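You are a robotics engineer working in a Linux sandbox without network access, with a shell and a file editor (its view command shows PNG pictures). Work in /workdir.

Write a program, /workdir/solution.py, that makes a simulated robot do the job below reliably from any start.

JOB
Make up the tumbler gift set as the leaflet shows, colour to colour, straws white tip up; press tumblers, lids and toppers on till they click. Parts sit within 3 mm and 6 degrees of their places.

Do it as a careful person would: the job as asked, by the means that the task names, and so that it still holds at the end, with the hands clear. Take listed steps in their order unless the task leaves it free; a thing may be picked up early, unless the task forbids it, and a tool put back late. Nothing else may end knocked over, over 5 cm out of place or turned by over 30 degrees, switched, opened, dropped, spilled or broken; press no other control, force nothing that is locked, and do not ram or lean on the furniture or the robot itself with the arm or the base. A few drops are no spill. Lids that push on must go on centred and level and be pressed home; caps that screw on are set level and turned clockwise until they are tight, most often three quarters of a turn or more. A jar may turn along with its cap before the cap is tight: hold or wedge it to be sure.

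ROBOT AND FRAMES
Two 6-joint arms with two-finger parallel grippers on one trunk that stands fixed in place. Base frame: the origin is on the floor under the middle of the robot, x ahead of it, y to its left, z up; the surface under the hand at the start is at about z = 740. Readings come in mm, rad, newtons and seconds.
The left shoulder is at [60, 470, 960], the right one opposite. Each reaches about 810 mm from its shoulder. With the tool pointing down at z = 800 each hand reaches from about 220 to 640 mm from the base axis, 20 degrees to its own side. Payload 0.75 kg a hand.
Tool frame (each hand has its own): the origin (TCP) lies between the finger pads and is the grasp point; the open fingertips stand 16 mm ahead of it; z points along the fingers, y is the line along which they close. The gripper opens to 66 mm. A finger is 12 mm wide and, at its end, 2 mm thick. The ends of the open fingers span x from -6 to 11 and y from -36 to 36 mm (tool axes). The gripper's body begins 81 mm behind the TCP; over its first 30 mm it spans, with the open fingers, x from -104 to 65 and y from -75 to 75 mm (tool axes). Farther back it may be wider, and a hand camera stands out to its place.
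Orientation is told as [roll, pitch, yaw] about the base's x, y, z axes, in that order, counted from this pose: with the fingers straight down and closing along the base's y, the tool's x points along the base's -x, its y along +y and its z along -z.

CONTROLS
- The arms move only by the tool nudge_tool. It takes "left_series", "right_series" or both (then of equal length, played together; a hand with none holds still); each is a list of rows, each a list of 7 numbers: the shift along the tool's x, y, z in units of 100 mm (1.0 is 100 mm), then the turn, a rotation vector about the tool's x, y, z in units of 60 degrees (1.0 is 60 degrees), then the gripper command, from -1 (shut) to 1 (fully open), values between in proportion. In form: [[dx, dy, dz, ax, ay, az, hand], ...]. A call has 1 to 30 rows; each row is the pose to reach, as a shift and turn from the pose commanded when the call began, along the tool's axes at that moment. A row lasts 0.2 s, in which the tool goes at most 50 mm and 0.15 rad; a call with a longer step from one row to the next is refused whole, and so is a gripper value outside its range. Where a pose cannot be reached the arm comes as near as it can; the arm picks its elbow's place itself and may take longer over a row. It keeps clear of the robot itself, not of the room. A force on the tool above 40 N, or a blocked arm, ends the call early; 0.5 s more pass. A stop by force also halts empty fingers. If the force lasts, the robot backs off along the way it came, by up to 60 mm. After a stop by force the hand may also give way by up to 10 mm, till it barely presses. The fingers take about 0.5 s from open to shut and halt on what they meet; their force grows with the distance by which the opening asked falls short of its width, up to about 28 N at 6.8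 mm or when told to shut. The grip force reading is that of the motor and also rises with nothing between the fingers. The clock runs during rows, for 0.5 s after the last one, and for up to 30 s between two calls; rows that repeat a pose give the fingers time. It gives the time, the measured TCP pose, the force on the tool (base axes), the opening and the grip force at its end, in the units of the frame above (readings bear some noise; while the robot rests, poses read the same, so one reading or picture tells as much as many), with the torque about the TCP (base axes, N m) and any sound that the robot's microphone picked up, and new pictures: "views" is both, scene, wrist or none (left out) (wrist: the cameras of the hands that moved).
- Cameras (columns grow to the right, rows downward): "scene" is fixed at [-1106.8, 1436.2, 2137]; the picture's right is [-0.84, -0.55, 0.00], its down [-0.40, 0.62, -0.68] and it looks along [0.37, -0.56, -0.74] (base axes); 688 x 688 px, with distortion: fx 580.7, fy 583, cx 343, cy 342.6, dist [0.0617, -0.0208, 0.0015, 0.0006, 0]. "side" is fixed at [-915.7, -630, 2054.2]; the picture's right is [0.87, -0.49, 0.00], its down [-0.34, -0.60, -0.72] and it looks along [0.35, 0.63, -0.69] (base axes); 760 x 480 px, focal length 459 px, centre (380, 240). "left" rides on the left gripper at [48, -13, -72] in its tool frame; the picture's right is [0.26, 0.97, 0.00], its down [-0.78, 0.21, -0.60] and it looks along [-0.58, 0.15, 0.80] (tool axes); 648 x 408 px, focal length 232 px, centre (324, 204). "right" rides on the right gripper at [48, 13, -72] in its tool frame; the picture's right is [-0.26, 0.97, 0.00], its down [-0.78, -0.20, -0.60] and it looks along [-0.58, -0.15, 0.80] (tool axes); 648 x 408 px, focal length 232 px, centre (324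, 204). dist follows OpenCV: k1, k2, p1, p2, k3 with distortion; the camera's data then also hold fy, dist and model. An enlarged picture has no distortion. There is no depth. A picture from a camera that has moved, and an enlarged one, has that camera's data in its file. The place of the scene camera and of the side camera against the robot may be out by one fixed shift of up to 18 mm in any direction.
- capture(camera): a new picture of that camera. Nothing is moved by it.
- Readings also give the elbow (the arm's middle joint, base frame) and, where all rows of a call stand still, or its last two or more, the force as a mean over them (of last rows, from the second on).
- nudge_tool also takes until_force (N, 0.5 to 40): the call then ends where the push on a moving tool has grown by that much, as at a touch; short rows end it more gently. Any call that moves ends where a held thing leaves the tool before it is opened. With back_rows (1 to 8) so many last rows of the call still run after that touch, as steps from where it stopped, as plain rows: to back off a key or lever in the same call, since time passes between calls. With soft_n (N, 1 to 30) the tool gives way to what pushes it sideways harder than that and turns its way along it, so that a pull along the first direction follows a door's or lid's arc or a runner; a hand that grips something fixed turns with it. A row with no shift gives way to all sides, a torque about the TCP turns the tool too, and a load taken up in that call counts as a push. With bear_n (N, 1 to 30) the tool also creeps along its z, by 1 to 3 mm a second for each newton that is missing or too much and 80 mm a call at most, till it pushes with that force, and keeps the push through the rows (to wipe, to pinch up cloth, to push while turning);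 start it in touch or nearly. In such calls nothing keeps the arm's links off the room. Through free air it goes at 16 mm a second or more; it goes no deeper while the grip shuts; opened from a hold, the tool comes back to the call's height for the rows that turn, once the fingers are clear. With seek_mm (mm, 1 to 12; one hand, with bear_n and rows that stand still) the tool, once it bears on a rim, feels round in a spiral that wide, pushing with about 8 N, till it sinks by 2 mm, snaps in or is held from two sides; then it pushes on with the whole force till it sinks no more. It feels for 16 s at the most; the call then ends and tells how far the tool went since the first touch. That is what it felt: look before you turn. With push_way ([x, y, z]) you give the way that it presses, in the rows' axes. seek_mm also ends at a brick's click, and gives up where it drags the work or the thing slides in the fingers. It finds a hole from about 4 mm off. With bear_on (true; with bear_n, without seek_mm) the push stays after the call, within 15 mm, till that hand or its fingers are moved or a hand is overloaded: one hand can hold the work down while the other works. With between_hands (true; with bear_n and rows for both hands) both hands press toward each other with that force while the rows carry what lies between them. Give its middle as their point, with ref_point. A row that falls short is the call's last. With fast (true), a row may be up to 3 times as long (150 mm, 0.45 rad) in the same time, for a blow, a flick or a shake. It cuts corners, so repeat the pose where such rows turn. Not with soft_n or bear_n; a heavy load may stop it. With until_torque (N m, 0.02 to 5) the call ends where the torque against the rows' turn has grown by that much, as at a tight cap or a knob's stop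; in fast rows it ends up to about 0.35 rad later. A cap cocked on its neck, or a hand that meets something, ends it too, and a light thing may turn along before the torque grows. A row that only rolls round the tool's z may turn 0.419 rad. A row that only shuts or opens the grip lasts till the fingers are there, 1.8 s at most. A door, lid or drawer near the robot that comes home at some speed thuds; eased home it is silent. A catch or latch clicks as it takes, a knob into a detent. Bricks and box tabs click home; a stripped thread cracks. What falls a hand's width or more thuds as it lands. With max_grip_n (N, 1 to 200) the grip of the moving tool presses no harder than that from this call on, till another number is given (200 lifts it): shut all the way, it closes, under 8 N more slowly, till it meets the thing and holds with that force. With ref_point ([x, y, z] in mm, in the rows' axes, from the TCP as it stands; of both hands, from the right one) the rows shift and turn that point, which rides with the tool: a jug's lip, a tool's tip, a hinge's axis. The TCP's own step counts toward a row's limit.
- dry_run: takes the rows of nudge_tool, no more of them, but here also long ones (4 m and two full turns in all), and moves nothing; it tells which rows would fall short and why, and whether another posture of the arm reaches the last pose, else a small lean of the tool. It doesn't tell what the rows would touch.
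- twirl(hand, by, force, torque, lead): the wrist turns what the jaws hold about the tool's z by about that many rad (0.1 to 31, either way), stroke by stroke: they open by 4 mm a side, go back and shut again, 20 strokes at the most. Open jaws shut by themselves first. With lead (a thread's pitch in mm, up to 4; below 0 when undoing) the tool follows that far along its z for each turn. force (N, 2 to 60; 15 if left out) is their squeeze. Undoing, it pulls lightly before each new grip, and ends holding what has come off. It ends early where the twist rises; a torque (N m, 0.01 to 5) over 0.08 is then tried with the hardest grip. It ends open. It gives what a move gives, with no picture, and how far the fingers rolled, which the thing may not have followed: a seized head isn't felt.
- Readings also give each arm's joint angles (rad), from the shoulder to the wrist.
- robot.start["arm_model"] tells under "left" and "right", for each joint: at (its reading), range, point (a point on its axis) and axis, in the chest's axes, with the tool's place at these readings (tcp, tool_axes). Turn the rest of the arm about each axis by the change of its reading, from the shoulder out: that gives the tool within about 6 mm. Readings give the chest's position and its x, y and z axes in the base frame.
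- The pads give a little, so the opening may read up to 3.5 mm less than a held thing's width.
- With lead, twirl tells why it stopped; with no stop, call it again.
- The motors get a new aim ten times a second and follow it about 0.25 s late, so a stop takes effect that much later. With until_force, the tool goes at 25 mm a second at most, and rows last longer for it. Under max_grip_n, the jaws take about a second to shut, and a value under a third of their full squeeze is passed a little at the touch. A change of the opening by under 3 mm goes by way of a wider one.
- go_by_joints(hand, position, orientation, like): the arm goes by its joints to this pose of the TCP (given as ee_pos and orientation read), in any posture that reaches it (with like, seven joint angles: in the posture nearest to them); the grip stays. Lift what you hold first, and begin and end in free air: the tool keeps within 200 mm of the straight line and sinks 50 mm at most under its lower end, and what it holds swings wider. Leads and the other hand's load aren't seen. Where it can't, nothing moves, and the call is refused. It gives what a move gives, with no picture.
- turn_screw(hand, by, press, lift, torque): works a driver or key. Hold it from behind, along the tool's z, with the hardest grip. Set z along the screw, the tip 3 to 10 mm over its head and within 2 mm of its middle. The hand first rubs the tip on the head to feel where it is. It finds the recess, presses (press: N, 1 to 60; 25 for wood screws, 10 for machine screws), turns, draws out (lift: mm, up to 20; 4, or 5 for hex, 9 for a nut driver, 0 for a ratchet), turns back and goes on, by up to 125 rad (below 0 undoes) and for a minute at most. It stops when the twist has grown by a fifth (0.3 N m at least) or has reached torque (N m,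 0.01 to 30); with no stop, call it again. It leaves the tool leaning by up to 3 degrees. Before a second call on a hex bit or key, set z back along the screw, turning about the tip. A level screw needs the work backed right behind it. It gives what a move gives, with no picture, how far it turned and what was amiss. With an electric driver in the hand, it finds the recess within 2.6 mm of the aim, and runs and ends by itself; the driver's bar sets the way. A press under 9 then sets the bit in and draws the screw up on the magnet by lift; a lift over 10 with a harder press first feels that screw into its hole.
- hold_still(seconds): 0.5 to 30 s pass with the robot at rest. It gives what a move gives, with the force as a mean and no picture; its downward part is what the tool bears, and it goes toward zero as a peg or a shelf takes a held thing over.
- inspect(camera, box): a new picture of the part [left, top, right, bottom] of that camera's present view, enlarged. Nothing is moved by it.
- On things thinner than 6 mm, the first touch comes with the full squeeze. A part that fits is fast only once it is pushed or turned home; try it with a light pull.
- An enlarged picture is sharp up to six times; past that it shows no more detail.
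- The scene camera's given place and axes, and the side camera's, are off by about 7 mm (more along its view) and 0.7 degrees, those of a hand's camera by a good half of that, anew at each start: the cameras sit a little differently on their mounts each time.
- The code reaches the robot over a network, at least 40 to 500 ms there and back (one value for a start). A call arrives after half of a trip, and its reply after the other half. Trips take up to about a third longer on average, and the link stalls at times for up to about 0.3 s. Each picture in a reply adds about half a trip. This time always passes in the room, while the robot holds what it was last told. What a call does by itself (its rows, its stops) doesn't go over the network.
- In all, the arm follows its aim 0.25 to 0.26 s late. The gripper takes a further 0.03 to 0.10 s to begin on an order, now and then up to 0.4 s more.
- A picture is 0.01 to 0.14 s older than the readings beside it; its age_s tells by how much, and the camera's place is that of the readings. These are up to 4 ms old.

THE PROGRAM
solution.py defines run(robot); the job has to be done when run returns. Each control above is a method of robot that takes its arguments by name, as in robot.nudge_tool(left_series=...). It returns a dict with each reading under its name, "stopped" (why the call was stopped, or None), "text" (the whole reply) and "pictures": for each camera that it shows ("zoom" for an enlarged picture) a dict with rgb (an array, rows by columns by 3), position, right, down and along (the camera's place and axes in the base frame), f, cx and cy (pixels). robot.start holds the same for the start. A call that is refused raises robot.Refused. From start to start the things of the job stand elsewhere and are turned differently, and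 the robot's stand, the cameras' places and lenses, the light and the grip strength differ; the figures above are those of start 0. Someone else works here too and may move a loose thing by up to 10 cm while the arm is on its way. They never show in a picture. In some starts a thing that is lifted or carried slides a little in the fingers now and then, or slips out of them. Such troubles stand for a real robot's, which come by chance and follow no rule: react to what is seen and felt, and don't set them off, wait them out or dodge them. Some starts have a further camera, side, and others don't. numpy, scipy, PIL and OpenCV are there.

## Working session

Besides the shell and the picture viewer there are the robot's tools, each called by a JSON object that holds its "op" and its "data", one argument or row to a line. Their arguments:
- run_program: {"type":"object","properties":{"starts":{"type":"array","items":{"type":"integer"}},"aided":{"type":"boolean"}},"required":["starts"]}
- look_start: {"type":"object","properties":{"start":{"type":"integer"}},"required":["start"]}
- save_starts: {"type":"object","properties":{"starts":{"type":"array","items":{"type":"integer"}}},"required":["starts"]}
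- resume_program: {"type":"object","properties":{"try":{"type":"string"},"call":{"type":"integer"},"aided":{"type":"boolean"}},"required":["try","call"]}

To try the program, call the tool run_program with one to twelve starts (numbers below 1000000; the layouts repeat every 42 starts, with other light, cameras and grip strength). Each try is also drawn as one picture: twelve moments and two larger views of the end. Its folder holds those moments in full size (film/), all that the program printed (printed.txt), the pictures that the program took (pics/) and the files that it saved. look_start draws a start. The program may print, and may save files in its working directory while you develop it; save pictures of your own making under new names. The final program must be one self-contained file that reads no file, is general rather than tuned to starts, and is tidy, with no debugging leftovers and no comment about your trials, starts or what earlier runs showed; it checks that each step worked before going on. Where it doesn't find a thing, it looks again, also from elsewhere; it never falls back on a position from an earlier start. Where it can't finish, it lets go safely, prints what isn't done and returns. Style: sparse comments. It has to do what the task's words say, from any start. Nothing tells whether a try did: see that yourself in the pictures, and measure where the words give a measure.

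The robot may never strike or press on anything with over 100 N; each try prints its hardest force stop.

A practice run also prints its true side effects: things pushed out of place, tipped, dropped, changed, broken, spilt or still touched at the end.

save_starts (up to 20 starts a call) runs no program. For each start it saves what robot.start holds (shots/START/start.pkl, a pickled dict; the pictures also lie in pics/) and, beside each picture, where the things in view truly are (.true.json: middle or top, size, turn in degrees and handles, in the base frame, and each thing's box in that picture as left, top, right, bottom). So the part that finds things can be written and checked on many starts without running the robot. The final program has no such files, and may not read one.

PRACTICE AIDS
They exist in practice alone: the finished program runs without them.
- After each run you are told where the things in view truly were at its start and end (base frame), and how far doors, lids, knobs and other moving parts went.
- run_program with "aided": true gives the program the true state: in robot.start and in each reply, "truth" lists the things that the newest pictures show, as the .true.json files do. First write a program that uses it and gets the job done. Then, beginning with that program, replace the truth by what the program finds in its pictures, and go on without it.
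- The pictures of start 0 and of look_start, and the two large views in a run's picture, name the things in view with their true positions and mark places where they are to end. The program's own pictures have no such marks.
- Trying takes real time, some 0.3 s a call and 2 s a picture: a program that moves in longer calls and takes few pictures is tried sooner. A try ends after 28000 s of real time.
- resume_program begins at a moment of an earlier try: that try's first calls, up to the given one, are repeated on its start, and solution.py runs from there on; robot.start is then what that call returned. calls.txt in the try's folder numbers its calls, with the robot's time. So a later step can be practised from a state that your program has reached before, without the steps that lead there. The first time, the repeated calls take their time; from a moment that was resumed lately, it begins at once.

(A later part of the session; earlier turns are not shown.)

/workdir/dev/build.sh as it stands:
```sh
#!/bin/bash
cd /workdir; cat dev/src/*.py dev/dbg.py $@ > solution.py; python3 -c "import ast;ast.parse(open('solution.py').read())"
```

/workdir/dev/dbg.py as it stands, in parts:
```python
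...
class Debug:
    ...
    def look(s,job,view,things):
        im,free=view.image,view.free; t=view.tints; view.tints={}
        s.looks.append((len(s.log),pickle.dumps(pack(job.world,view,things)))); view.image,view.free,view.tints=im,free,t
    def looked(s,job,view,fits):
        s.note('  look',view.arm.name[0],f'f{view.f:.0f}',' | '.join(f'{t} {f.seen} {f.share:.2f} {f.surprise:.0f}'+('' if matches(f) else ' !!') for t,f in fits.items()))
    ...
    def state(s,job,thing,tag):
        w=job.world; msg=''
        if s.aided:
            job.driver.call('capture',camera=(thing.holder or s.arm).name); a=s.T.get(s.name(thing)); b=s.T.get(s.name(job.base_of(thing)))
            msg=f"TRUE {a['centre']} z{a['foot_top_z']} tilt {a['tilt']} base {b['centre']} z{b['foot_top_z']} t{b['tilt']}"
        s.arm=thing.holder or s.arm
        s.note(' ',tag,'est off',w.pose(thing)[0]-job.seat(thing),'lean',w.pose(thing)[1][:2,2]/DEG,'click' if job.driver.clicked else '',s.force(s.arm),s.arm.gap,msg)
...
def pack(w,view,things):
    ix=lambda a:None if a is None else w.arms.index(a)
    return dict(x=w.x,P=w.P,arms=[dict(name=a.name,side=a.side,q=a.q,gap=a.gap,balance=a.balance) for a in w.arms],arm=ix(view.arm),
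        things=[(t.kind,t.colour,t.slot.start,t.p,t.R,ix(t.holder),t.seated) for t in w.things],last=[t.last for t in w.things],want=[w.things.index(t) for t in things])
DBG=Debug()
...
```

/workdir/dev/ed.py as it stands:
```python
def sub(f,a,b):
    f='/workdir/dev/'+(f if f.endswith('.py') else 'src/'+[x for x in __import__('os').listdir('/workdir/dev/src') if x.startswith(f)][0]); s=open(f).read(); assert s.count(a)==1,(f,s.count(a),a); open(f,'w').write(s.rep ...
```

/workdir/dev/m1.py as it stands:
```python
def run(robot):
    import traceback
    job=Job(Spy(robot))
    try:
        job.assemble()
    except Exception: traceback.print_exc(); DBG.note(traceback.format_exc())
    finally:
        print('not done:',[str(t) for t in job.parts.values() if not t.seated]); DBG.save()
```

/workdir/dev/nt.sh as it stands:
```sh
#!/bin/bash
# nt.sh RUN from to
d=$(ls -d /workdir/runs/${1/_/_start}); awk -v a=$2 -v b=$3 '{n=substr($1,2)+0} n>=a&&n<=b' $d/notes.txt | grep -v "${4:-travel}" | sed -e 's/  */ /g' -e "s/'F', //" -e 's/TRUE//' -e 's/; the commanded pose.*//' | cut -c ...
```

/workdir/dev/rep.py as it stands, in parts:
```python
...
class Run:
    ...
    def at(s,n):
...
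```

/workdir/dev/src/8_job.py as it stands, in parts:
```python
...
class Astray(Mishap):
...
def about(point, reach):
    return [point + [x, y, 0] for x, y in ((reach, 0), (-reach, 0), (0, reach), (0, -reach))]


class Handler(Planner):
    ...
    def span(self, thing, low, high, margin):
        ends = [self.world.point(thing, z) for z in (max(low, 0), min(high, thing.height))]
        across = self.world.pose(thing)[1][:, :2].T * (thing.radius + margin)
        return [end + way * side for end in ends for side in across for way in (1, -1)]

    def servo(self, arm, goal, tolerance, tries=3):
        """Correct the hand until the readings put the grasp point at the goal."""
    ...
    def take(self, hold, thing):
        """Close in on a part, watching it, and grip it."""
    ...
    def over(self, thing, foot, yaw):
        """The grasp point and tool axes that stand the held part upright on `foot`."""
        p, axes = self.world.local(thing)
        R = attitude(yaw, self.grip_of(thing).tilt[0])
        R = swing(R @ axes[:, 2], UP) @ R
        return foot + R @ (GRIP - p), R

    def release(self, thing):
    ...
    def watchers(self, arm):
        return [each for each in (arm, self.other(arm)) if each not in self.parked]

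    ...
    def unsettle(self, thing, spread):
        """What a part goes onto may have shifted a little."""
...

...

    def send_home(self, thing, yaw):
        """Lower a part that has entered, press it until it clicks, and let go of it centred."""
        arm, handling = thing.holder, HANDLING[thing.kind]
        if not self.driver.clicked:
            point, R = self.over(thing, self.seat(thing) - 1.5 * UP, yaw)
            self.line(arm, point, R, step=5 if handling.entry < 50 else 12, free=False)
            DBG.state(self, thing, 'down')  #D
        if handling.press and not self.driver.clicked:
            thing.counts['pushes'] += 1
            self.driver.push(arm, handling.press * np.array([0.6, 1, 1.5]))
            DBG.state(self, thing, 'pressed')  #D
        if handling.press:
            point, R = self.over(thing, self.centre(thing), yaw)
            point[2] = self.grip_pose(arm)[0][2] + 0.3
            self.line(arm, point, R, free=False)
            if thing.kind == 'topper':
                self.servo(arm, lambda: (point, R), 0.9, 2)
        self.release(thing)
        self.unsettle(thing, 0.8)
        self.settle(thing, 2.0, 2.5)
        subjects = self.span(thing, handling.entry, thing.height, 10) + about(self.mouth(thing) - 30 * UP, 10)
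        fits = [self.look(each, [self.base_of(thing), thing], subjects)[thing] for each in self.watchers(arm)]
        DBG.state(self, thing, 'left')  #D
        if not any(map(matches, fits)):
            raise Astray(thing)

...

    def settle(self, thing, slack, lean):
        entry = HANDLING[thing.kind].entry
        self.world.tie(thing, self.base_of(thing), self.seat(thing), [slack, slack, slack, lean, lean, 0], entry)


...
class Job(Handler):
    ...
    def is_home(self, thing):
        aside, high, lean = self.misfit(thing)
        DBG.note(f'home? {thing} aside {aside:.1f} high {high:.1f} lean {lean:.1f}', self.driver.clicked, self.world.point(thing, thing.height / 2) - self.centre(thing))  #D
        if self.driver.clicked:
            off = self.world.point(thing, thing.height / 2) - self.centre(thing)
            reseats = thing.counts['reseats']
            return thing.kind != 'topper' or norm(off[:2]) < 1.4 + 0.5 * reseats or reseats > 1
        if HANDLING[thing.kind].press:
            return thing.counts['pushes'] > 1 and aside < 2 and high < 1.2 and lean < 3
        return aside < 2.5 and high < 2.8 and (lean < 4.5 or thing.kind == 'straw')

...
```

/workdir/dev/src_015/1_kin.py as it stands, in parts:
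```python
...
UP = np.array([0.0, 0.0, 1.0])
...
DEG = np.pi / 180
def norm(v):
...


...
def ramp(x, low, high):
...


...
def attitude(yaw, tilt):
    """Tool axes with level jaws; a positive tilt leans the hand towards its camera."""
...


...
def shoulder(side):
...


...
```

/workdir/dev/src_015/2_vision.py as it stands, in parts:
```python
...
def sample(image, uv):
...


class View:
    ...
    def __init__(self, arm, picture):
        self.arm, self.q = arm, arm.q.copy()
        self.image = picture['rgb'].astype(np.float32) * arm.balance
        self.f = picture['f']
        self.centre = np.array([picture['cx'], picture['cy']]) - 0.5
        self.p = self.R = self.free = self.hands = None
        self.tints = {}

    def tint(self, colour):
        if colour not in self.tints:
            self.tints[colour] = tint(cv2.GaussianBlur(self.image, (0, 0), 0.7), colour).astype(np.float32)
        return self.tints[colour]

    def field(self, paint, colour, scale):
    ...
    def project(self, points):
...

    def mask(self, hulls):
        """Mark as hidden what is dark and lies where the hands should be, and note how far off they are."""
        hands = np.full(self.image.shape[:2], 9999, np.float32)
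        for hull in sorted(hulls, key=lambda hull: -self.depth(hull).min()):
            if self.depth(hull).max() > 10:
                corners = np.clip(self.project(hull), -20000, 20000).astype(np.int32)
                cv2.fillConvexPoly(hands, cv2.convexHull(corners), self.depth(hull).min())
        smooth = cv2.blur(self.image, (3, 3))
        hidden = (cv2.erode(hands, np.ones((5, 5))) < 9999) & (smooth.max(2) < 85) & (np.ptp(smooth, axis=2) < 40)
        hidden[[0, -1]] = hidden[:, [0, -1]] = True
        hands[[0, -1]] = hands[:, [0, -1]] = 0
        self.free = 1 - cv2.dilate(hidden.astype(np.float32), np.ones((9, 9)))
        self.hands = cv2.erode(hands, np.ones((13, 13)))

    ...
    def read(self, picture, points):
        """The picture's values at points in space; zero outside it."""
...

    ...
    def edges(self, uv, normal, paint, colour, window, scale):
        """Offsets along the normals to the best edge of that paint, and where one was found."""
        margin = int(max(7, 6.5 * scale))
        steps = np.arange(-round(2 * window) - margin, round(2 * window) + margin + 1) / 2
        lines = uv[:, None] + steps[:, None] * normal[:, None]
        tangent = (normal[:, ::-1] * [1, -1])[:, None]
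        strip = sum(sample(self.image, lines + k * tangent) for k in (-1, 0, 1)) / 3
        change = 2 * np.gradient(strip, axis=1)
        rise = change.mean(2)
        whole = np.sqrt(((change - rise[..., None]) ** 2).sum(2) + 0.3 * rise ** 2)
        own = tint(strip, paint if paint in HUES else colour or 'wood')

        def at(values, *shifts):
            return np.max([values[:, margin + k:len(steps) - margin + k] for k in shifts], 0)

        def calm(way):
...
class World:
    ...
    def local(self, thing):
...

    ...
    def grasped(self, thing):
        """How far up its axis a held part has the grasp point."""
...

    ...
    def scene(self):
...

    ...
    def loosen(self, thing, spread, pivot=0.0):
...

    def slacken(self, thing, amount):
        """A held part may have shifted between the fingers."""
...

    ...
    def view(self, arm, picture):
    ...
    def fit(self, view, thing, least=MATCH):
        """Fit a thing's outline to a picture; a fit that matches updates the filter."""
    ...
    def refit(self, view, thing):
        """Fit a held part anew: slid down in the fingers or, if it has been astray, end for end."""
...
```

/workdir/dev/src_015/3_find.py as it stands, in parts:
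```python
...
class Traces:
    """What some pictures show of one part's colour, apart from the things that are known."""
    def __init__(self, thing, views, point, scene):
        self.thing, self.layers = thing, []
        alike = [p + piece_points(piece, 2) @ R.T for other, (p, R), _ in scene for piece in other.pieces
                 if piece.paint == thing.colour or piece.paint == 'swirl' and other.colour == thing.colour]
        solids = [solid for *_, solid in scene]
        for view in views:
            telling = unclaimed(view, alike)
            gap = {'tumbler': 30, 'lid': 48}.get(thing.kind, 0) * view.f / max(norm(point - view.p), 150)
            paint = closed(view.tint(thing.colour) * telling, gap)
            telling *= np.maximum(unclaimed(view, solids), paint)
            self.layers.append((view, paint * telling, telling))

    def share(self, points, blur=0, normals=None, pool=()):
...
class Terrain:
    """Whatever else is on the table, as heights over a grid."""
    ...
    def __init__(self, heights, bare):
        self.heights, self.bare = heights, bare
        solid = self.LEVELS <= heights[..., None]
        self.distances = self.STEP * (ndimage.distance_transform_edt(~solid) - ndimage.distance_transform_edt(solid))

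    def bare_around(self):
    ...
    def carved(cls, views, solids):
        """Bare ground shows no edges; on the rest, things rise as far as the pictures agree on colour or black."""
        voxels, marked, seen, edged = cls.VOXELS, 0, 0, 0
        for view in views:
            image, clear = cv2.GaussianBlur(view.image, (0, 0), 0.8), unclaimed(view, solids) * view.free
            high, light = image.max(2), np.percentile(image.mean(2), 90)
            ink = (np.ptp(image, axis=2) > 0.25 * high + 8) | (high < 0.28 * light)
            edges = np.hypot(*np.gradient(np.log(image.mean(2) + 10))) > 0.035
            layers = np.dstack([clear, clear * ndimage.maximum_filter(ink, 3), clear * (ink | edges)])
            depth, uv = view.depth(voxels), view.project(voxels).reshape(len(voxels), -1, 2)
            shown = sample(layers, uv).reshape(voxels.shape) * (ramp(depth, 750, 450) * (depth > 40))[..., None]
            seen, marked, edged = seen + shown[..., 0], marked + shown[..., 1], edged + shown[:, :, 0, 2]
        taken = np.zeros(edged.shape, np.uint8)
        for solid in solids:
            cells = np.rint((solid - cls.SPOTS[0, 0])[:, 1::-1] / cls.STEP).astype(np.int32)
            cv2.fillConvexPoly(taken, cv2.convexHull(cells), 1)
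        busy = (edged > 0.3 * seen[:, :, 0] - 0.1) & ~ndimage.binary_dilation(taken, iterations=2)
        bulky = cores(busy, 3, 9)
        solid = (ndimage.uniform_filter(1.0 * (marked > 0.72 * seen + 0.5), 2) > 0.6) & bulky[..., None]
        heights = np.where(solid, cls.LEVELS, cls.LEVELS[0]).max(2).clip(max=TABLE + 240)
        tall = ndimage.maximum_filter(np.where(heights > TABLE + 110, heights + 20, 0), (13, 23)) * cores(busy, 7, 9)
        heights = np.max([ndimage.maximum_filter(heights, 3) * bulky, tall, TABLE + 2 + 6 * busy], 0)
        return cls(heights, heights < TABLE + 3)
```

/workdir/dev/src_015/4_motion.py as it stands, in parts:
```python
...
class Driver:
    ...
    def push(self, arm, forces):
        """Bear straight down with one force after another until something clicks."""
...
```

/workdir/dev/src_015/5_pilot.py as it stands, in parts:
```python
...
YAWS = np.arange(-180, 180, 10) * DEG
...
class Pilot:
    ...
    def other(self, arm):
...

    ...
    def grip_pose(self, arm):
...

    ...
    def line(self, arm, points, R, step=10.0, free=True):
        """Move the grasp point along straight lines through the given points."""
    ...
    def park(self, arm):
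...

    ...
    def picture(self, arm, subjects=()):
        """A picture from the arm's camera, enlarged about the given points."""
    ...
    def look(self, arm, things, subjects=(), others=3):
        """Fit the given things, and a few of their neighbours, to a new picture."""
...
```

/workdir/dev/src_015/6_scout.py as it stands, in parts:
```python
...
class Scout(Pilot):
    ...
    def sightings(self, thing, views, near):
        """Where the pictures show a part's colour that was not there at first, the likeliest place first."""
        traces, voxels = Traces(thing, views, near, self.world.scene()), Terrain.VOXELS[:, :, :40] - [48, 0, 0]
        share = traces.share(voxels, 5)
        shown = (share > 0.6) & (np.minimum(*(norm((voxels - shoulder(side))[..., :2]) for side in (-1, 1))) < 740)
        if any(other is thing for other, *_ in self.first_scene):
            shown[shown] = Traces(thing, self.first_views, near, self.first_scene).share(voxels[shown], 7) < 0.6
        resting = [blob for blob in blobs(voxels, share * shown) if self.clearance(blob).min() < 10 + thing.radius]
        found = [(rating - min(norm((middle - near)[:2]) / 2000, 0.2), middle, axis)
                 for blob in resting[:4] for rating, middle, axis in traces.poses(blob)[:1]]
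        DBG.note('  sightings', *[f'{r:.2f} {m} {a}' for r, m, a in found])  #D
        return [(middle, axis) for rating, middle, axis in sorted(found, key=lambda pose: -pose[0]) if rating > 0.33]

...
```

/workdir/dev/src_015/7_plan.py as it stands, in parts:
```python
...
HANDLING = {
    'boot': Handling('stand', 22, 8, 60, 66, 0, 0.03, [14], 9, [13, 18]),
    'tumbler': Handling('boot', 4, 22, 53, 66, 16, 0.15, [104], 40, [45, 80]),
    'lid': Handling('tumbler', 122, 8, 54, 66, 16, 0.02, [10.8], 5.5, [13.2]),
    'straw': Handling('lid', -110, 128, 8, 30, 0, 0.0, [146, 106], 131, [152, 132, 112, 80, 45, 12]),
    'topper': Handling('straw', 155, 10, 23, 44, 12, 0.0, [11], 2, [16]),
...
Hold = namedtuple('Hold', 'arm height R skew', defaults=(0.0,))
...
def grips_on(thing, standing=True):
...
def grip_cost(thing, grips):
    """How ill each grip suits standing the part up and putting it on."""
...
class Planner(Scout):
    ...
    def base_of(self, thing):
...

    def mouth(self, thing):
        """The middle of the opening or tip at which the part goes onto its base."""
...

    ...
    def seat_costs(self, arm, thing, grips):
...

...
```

View /workdir/pics/m.png

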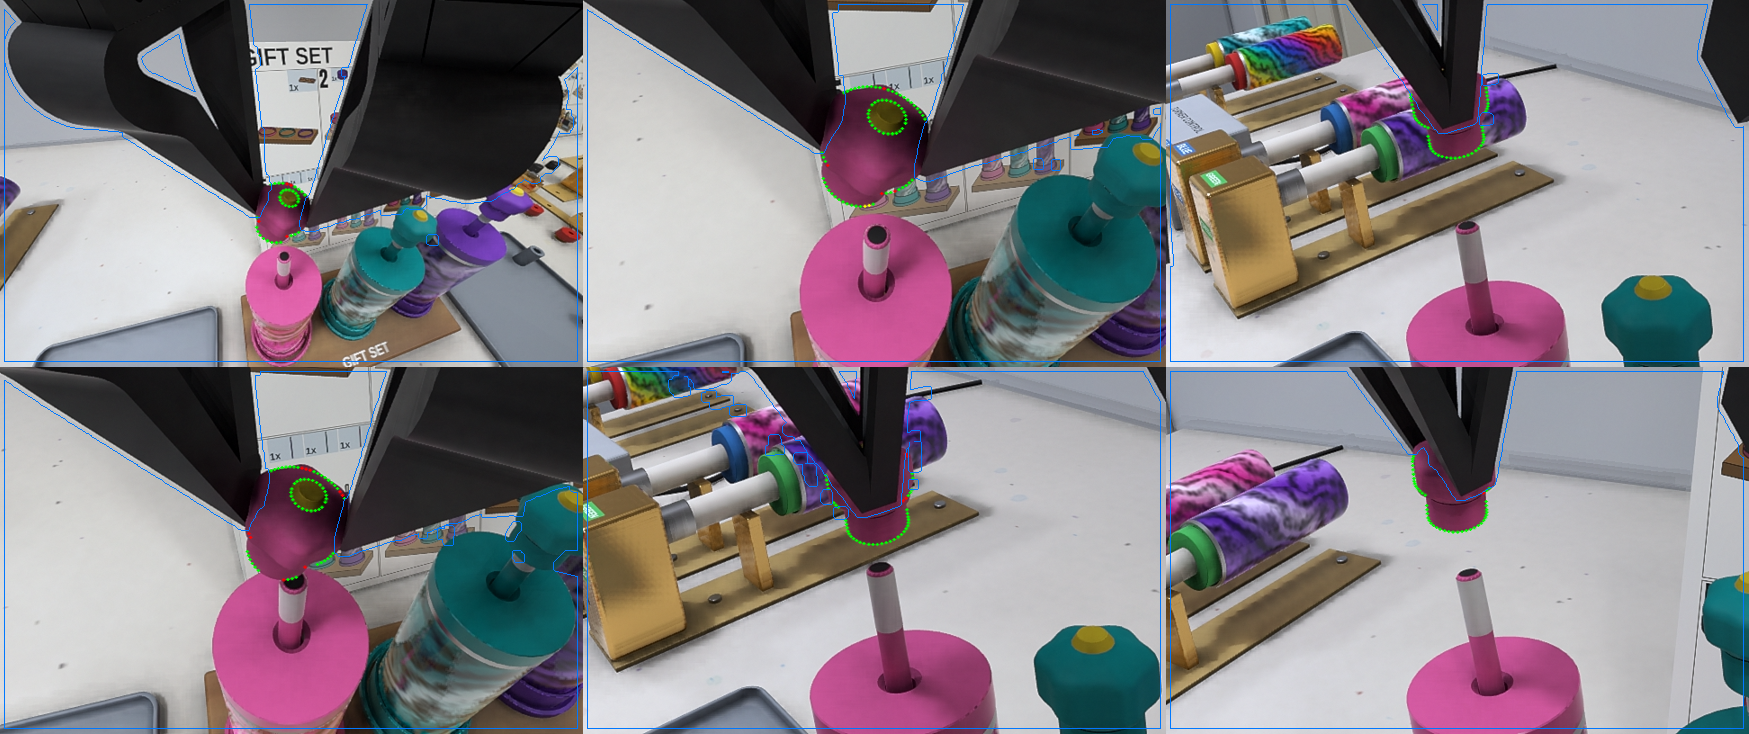

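```bash
cd /workdir; export OMP_NUM_THREADS=1 OPENBLAS_NUM_THREADS=1; grep -n "\.image\|\.tints\|\.free\b\|\.hands" dev/src/*.py dev/lib.py dev/rep.py dev/dbg.py | cut -c1-150; cat > /tmp/e.py <<'E'
exec(open('/workdir/dev/ed.py').read())
sub('2','''        self.image = picture['rgb'].astype(np.float32) * arm.balance
        self.f = picture['f']
''','''        self.rgb, self.f = picture['rgb'], picture['f']
''')
sub('2','''    def tint(self, colour):
        if colour not in self.tints:
            self.tints[colour] = tint(cv2.GaussianBlur(self.image, (0, 0), 0.7), colour).astype(np.float32)
        return self.tints[colour]
''','''    @property
    def image(self):
        return cv2.transform(self.rgb.astype(np.float32), np.diag(self.arm.balance))

    def tint(self, colour):
        if colour not in self.tints:
            self.tints[colour] = np.rint(255 * tint(cv2.GaussianBlur(self.image, (0, 0), 0.7), colour)).astype(np.uint8)
        return self.tints[colour] / np.float32(255)
''')
sub('2','''        hands = np.full(self.image.shape[:2], 9999, np.float32)
''','''        hands = np.full(self.rgb.shape[:2], 9999, np.int16)
''')
sub('2','''cv2.dilate(hidden.astype(np.float32), np.ones((9, 9)))''','''cv2.dilate(hidden.astype(np.uint8), np.ones((9, 9)))''')
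sub('2','''        tangent = (normal[:, ::-1] * [1, -1])[:, None]
        strip = sum(sample(self.image, lines + k * tangent) for k in (-1, 0, 1)) / 3
''','''        image, tangent = self.image, (normal[:, ::-1] * [1, -1])[:, None]
        strip = sum(sample(image, lines + k * tangent) for k in (-1, 0, 1)) / 3
''')
sub('3','''        voxels, marked, seen, edged = cls.VOXELS, 0, 0, 0
''','''        shown = np.zeros_like(cls.VOXELS)
''')
sub('3','''            depth, uv = view.depth(voxels), view.project(voxels).reshape(len(voxels), -1, 2)
            shown = sample(layers, uv).reshape(voxels.shape) * (ramp(depth, 750, 450) * (depth > 40))[..., None]
            seen, marked, edged = seen + shown[..., 0], marked + shown[..., 1], edged + shown[:, :, 0, 2]
''','''            for total, slab in zip(shown, cls.VOXELS):
                depth = view.depth(slab)[..., None]
                total += sample(layers, view.project(slab)) * ramp(depth, 750, 450) * (depth > 40)
        seen, marked, edged = shown[..., 0], shown[..., 1], shown[:, :, 0, 2]
''')
sub('3','''        self.distances = self.STEP * (ndimage.distance_transform_edt(~solid) - ndimage.distance_transform_edt(solid))
''','''        outside, inside = (ndimage.distance_transform_edt(part).astype(np.float32) for part in (~solid, solid))
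        self.distances = self.STEP * (outside - inside)
''')
sub('3','''            self.layers.append((view, paint * telling, telling))
''','''            self.layers.append((view, paint * telling, telling.astype(np.float16)))
''') if 0 else None
sub('6','''        traces, voxels = Traces(thing, views, near, self.world.scene()), Terrain.VOXELS[:, :, :40] - [48, 0, 0]
        share = traces.share(voxels, 5)
        shown = (share > 0.6) & (np.minimum(*(norm((voxels - shoulder(side))[..., :2]) for side in (-1, 1))) < 740)
''','''        traces, voxels = Traces(thing, views, near, self.world.scene()), Terrain.VOXELS[:, :, :40] - [48, 0, 0]
        share = np.concatenate([traces.share(slab, 5) for slab in np.array_split(voxels, 8)])
        shown = (share > 0.6) & (np.minimum(*(norm(voxels[:, :, :1, :2] - shoulder(side)[:2]) for side in (-1, 1))) < 740)
''')
sub('dbg.py','''        im,free=view.image,view.free; t=view.tints; view.tints={}
        s.looks.append((len(s.log),pickle.dumps(pack(job.world,view,things)))); view.image,view.free,view.tints=im,free,t
''','''        s.looks.append((len(s.log),pickle.dumps(pack(job.world,view,things))))
''')
sub('mem.py',"DBG.note=lambda *a:None;","DBG.note=DBG.force=lambda *a:None;")
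E
python3 /tmp/e.py; python3 dev/mem.py 015_17 700 | uniq -f6; python3 -c "
import numpy,cv2,scipy.ndimage,scipy.spatial,scipy.spatial.transform,resource;print(resource.getrusage(0).ru_maxrss//1024)"
```

```text
dev/src/2_vision.py:139:        self.image = picture['rgb'].astype(np.float32) * arm.balance
dev/src/2_vision.py:142:        self.p = self.R = self.free = self.hands = None
dev/src/2_vision.py:143:        self.tints = {}
dev/src/2_vision.py:146:        if colour not in self.tints:
dev/src/2_vision.py:147:            self.tints[colour] = tint(cv2.GaussianBlur(self.image, (0, 0), 0.7), colour).astype(np.float32)
dev/src/2_vision.py:148:        return self.tints[colour]
dev/src/2_vision.py:153:            return -5 * np.log(self.image.mean(2) + 15)
dev/src/2_vision.py:155:            return ramp(self.image.max(2), 90, 45)
dev/src/2_vision.py:169:        hands = np.full(self.image.shape[:2], 9999, np.float32)
dev/src/2_vision.py:174:        smooth = cv2.blur(self.image, (3, 3))
dev/src/2_vision.py:178:        self.free = 1 - cv2.dilate(hidden.astype(np.float32), np.ones((9, 9)))
dev/src/2_vision.py:179:        self.hands = cv2.erode(hands, np.ones((13, 13)))
dev/src/2_vision.py:182:        uv = np.rint(np.clip(self.project(points), 0, np.array(self.free.shape[::-1]) - 1)).astype(int)
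dev/src/2_vision.py:188:        return picture[pixels] * self.free[pixels] * (self.depth(points) > 20)
dev/src/2_vision.py:192:        return (depth > 20) & ((self.free[pixels] > 0) | (depth < self.hands[pixels] - 3))
dev/src/2_vision.py:200:        strip = sum(sample(self.image, lines + k * tangent) for k in (-1, 0, 1)) / 3
dev/src/2_vision.py:557:        dark = cv2.GaussianBlur(ramp(view.image.max(2), 95, 55).astype(np.float32), (0, 0), 1.5)
dev/src/3_find.py:34:    covered = np.zeros(view.free.shape, np.uint8)
dev/src/3_find.py:46:                'wood': view.tint('wood'), 'dark': ramp(view.image.max(2), 130, 90)}
dev/src/3_find.py:185:    shades = view.read(cv2.GaussianBlur(view.image.mean(2), (0, 0), 1), p + (spokes + 26 * (facing > 0) * UP) @ R.T)
dev/src/3_find.py:233:            image, clear = cv2.GaussianBlur(view.image, (0, 0), 0.8), unclaimed(view, solids) * view.free
dev/lib.py:16:    im=cv2.resize(np.clip(v.image,0,255).astype(np.uint8),None,fx=k,fy=k,interpolation=cv2.INTER_CUBIC); w.aim(v)
dev/lib.py:23:    m=cv2.resize(v.free,None,fx=k,fy=k)>.5
dev/rep.py:31:        im=draw(w,v,ts,k) if not raw else cv2.resize(np.clip(v.image,0,255).astype(np.uint8),None,fx=k,fy=k,interpolation=cv2.INTER_CUBI
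dev/dbg.py:12:        im,free=view.image,view.free; t=view.tints; view.tints={}
dev/dbg.py:13:        s.looks.append((len(s.log),pickle.dumps(pack(job.world,view,things)))); view.image,view.free,view.tints=im,free,t
start now 149 peak 149 cpu 1
40 now 163 peak 202 cpu 4
sweep now 166 peak 202 cpu 5
place_stand now 208 peak 208 cpu 12
identify now 209 peak 209 cpu 36
identify now 217 peak 217 cpu 38
carved now 266 peak 314 cpu 42
look_ahead now 266 peak 314 cpu 46
80 now 266 peak 314 cpu 49
look_ahead now 266 peak 314 cpu 53
look_ahead now 266 peak 314 cpu 60
120 now 266 peak 314 cpu 61
look_ahead now 266 peak 314 cpu 67
160 now 266 peak 314 cpu 68
look_ahead now 266 peak 314 cpu 75
200 now 266 peak 314 cpu 78
look_ahead now 266 peak 314 cpu 84
240 now 266 peak 314 cpu 87
280 now 266 peak 314 cpu 93
320 now 266 peak 314 cpu 105
360 now 266 peak 314 cpu 113
handovers now 266 peak 314 cpu 144
400 now 266 peak 314 cpu 145
handovers now 266 peak 314 cpu 165
handovers now 266 peak 314 cpu 207
handovers now 266 peak 314 cpu 226
480 now 266 peak 314 cpu 231
520 now 266 peak 314 cpu 237
560 now 266 peak 314 cpu 243
stop at 588 nudge_tool inspect
end now 266 peak 314 cpu 246
78
```

```bash
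cd /workdir; dev/nt.sh 015_23 496 519 "travel\|look" | cut -c1-150;  dev/nt.sh 015_23 543 563 "travel\|look" | cut -c1-150; dev/nt.sh 015_23 628 663 "travel\|look" | cut -c1-150; grep -h -A3 "pressed est" runs/015_start{17,22,28}/notes.txt | grep -A2 " 2[23]\.[0-9] $" | grep -v look | sed -e 's/  */ /g' | cut -c1-60
```

```text
[496] in est off [ 0.3 -1.4 3.2] lean [0.1 0.2] ([-8.2, -10.6, -4.1], 20.4) 22.3 
[497] down est off [ 0.1 0.5 -0.4] lean [-0.1 -0. ] ([-3.9, -3.3, -0.9], 21.4) 22.3 
[498] TEXT None ['heard: snap']
[498] pushed [-0.6 -2.1 -0. ] ([2.9, 2.3, 9.9], 20.7)
[498] pressed est off [-0.9 -1.7 -2.2] lean [0.5 0.2] click ([2.9, 2.3, 9.9], 20.7) 22.3 
[499] servo [-0.3 0. 0.9]
[503] left est off [ 0. -0.1 -0.3] lean [ 1. -1.1] click ([-8.5, -8.8, -4.9], 0.0) 39.3 
[503] home? purple topper aside 0.4 high -0.3 lean 1.5 True [ 1.2 -1.6 13.2]
[508] servo [-0.7 1.3 -4.2]
[512] servo [ 0.3 0.4 -3.6]
[513] servo [ 0.6 -0.1 1.7]
[514] gap 22.6 ([6.9, -7.4, 0.7], 21.3)
[515] servo [-0. 0.1 1.1]
[518] left est off [-0.2 0.9 -0.2] lean [-1. 0.6] click ([-0.6, -0.2, 0.0], 0.1) 65.9 
[518] home? purple topper aside 1.1 high -0.2 lean 1.1 True [ 0.4 -0. 13.3]
[518] teal topper: left cost 0.8 tilt 30 yaw -60 h 17 axis z 1.00 skew 0 None None
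[543] in est off [-1.5 0.4 5. ] lean [0.1 0.1] ([-3.2, 1.8, -1.6], 21.0) 22.4 
[544] down est off [0.2 0.5 1. ] lean [-0.2 -0. ] ([1.1, 0.6, 0.7], 20.9) 22.4 
[545] TEXT None ['heard: snap']
[545] pushed [-2.3 1.1 -0. ] ([-4.7, 2.9, 6.5], 21.2)
[545] pressed est off [-2.6 1.9 -0.7] lean [ 0.5 -0.6] click ([-4.7, 2.9, 6.5], 21.2) 22.4 
[546] servo [0.1 0.4 0.7]
[550] left est off [-0.1 -0.4 -0.1] lean [-1.6 0.9] click ([5.9, -3.4, 1.3], 0.0) 39.6 
[550] home? teal topper aside 0.5 high -0.1 lean 1.8 True [-1.9 1.3 13.3]
[555] servo [-0.7 0.7 1.4]
[557] servo [-0.4 0.5 0.6]
[558] gap 22.4 ([5.0, -4.0, 1.2], 21.1)
[559] servo [0.1 0.3 1.4]
[562] left est off [ 0.5 -0.4 0.7] lean [-0. -0.6] click ([7.4, -5.6, 2.4], 0.1) 38.4 
[562] home? teal topper aside 0.7 high 0.7 lean 0.6 True [-0.8 0.7 14.1]
[562] pink topper: right cost 2.3 tilt -0 yaw 40 h 15 axis z 1.00 skew 0 [324. 6. 742.] None
[628] servo [0. 0.4 0.4]
[628] above est off [ 0. 0.4 13.9] lean [ 0.1 -0.2] ([-0.4, 1.1, -1.4], 20.5) 22.2 
[629] in est off [-0.2 0.6 3.8] lean [-0. -0.2] ([0.2, -0.3, -1.4], 20.8) 22.2 
[630] TEXT None ['heard: snap']
[630] down est off [-0.1 0. 0.6] lean [0. 0.] click ([-3.7, 1.7, -0.5], 20.4) 22.2 
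[631] servo [ 0.6 -0.9 -1.3]
[632] servo [-0.7 -0.1 -0.9]
[636] left est off [-0.9 -1. -0.1] lean [ 0.1 -1.7] click ([-8.9, 5.4, -4.7], 0.2) 39.3 
[636] home? pink topper aside 1.5 high -0.1 lean 1.7 True [-0.3 -2.7 13.4]
[641] servo [ 0.1 -0.9 -1.5]
[643] servo [0.4 0.6 0.1]
[644] gap 22.1 ([2.6, -1.5, -0.2], 21.6)
[645] servo [ 0.1 -0.9 -0.2]
[646] servo [-0.4 -0.2 -0.3]
[649] left est off [-1.9 -0.2 -0.2] lean [-0.9 -0.9] click ([3.7, -1.7, -0.6], 0.0) 39.1 
[649] home? pink topper aside 2.1 high -0.2 lean 1.3 True [-1.9 -1.8 13.3]
[653] servo [-0.6 -1.4 -1.8]
[655] servo [ 0.3 -0. 0.2]
[656] gap 22.4 ([6.8, -3.7, 1.3], 20.3)
[657] servo [-1.3 -0.6 1. ]
[658] servo [-1. -0.7 1.5]
[662] left est off [-1. -0.3 0.1] lean [-0.9 -0.8] click ([-8.9, 4.6, -4.4], 0.0) 39.5 
[662] home? pink topper aside 1.3 high 0.1 lean 1.2 True [-1.5 -2.1 13.5]
[602] pressed est off [ 0.3 3. -3.9] lean [-0.4 -1.3] ('F', 
[603] servo [1.5 2.1 1.2]
[604] servo [1.6 1.1 1.7]
--
[553] pressed est off [-1.1 0.9 -0.9] lean [ 0.1 -0. ] click
[554] servo [ 0.4 -0.8 0.2]
[555] servo [ 0.2 -0.9 0.1]
--
[456] pressed est off [-1. -1.3 -1.1] lean [0.3 0.4] click (
[457] servo [0.8 0.8 0.5]
[458] servo [-0.1 0.5 1. ]
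```

```bash
cd /workdir; export OMP_NUM_THREADS=1 OPENBLAS_NUM_THREADS=1; cat > /tmp/e.py <<'E'
exec(open('/workdir/dev/ed.py').read())
s=open('/workdir/dev/src/8_job.py').read()
a=s.index("    def send_home("); b=s.index("    def settle(")
sub('8',s[a:b],'''    def send_home(self, thing, yaw, sway=None):
        """Lower a part that has entered, press it until it clicks, and let go of it centred."""
        arm, handling = thing.holder, HANDLING[thing.kind]
        if not self.driver.clicked:
            point, R = self.over(thing, self.seat(thing) - 1.5 * UP, yaw)
            self.line(arm, point, R, step=5 if handling.entry < 50 else 12, free=False)
            DBG.state(self, thing, 'down')  #D
        if handling.press and not self.driver.clicked:
            thing.counts['pushes'] += 1
            self.driver.push(arm, handling.press * np.array([0.6, 1, 1.5]))
            DBG.state(self, thing, 'pressed')  #D
        if handling.press:
            self.straighten(thing, yaw, self.sway(thing) if sway is None else sway)
        self.release(thing)
        self.unsettle(thing, 0.8)
        self.settle(thing, 2.0, 2.5)
        subjects = self.span(thing, handling.entry, thing.height, 10) + about(self.mouth(thing) - 30 * UP, 10)
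        fits = [self.look(each, [self.base_of(thing), thing], subjects)[thing] for each in self.watchers(arm)]
        DBG.state(self, thing, 'left')  #D
        if not any(map(matches, fits)):
            raise Astray(thing)

    def straighten(self, thing, yaw, sway):
        """Ease off after pressing. A straw has play in its lid, so its topper is led a little past the middle."""
        arm = thing.holder
        point, R = self.over(thing, self.centre(thing) - sway * 1.3 / max(norm(sway), 2.6), yaw)
        point[2] = self.grip_pose(arm)[0][2] + 0.3
        self.line(arm, point, R, free=False)
        if thing.kind == 'topper':
            self.servo(arm, lambda: (point, R), 0.9, 2)

    def reseat(self, thing):
        """Take hold of a part that is on its base but not right, and send it home again."""
        grips, sway = grips_on(thing), self.sway(thing)
        costs = {arm: self.seat_costs(arm, thing, grips) + grip_cost(thing, grips)[:, None] for arm in self.arms}
        arm = min(self.arms, key=lambda arm: costs[arm].min())
        i, k = np.unravel_index(costs[arm].argmin(), costs[arm].shape)
        thing.counts['reseats'] += 1
        self.park(self.other(arm))
        self.take(Hold(arm, grips.height[i], attitude(YAWS[k], grips.tilt[i])), thing)
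        self.send_home(thing, YAWS[k], sway)

    def centre(self, thing):
        """The part's seat; a topper sways with its straw, so it belongs over the lid's hole and the ring."""
        seat = self.seat(thing)
        if thing.kind == 'topper':
            hole, ring = (self.mouth(self.parts[kind, thing.colour]) for kind in ('straw', 'boot'))
            seat[:2] = (hole + np.clip(0.3 * (ring - hole), -0.5, 0.5))[:2]
        return seat

    def sway(self, thing):
        """How far a topper is beside its place."""
        off = self.world.point(thing, thing.height / 2) - self.centre(thing)
        return off * [1, 1, 0] * (thing.kind == 'topper')

''')
sub('8','''            off = self.world.point(thing, thing.height / 2) - self.centre(thing)
            reseats = thing.counts['reseats']
            return thing.kind != 'topper' or norm(off[:2]) < 1.4 + 0.5 * reseats or reseats > 1
''','''            return norm(self.sway(thing)) < (1.5, 1.9, 2.4, np.inf)[min(thing.counts['reseats'], 3)]
''')
E
python3 /tmp/e.py; dev/fakeall.sh 16 18; grep -e MISHAP -e END -e LIMIT -e Error /tmp/f16.txt /tmp/f18.txt; python3 dev/rep.py 015_17 558 560 >/dev/null;  cat > /tmp/d.py <<'E'
import sys; sys.argv=['x']
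exec(open('/workdir/dev/rep.py').read().split("if __name__")[0])
np.set_printoptions(precision=1,suppress=True,linewidth=200)
r=Run('015_17')
for n in (555,558,560,563):
    w,v,ts=r.at(n); t=ts[-1]
    if len(ts)>1: w.fit(v,ts[0])
    w.slacken(t,1); f=w.fit(v,t); p,R=w.local(t); print(n,f'{f.seen} {f.share:.2f} {f.surprise:.0f} p{p} ax{R[:2,2]/DEG}')
    f=w.refit(v,t); p,R=w.local(t); print('   refit',f and f'{f.seen} {f.share:.2f} {f.surprise:.0f} p{p} ax{R[:2,2]/DEG}')
E
python3 /tmp/d.py | grep -v "^\[\|refit \["
```

```text
/tmp/f16.txt:END 16 423 716 67 []
/tmp/f18.txt:END 18 397 667 56 []
555 39 1.00 0 p[ 6.4  0.4 27.1] ax[-9.  -1.1]Traceback (most recent call last):
  File "/tmp/d.py", line 9, in <module>
    f=w.refit(v,t); p,R=w.local(t); print('   refit',f and f'{f.seen} {f.share:.2f} {f.surprise:.0f} p{p} ax{R[:2,2]/DEG}')
  File "/workdir/dev/src/2_vision.py", line 499, in refit
    DBG.note('    refit', p, R[:, 2], f'{fit.seen} {fit.share:.2f} {fit.surprise:.0f}')  #D
    ^^^
NameError: name 'DBG' is not defined. Did you mean: 'DEG'?
```

```bash
cd /workdir; export OMP_NUM_THREADS=1 OPENBLAS_NUM_THREADS=1; sed -i 's/^r=Run/class DBG: note=staticmethod(lambda *a:None)\nr=Run/' /tmp/d.py; python3 /tmp/d.py; cat > /tmp/d2.py <<'E'
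import sys; sys.argv=['x']
exec(open('/workdir/dev/rep.py').read().split("if __name__")[0])
np.set_printoptions(precision=1,suppress=True,linewidth=200)
# effect of the looser topper hold on ordinary held-topper looks
D=[]
for run in ('014_1','014_2','014_5','014_7','014_9','015_22','015_28'):
    r=Run(run)
    for n in sorted(r.looks):
        d=pickle.loads(r.looks[n]); want=[d['things'][i] for i in d['want']]
        if want and want[-1][0]=='topper' and want[-1][5] is not None and len(want)==2:
            o=[]
            for k in (0,1):
                w,v,ts=r.at(n); t=ts[-1]; w.fit(v,ts[0])
                if k: w.loosen(t,[0,0,0,3.5,3.1,.9],w.grasped(t))
                f=w.fit(v,t); p,R=w.local(t); o.append(np.r_[f.share,p,R[:2,2]/DEG])
            D.append(np.r_[t.holder is v.arm,o[0][0],o[1]-o[0]])
D=np.array(D)
np.set_printoptions(precision=2)
for own in (0,1): E=D[D[:,0]==own]; print(own,len(E),'share',np.percentile(E[:,1],[0,5,50]),'mean',E[:,2:].mean(0),'sd',E[:,2:].std(0))
E
python3 /tmp/d2.py
```

```text
555 39 1.00 0 p[ 6.4  0.4 27.1] ax[-9.  -1.1]
   refit 40 1.00 0 p[ 6.7  0.3 26.4] ax[-8.5 -1.4]
558 38 0.89 19 p[ 6.8  4.5 27. ] ax[ -8.5 -15.8]
   refit 40 0.93 0 p[ 6.9  4.8 26.7] ax[ -8.4 -16.8]
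560 76 0.92 17 p[ 6.9  4.4 26.8] ax[ -8.7 -15.5]
   refit 77 0.94 0 p[ 7.1  4.5 26.1] ax[ -8.1 -16.4]
563 45 0.91 5 p[ 6.8  3.2 27.4] ax[-9.3 -9.5]
   refit 48 0.98 1 p[ 6.9  5.6 27.6] ax[ -9.2 -16.2]
0 42 share [0.72 0.88 0.97] mean [ 0.    0.04  0.07 -0.   -0.17 -0.23] sd [0.01 0.06 0.14 0.02 0.24 0.46]
1 63 share [0.76 0.8  0.92] mean [ 0.   -0.    0.   -0.01  0.01 -0.01] sd [0.01 0.07 0.05 0.03 0.25 0.15]
```

```bash
cd /workdir; dev/build.sh dev/m1.py; cp -r dev/src dev/src_016; rm -rf runs/015_start{0,10,16,18,19,20,21,24}
```

```text
(no output)
```

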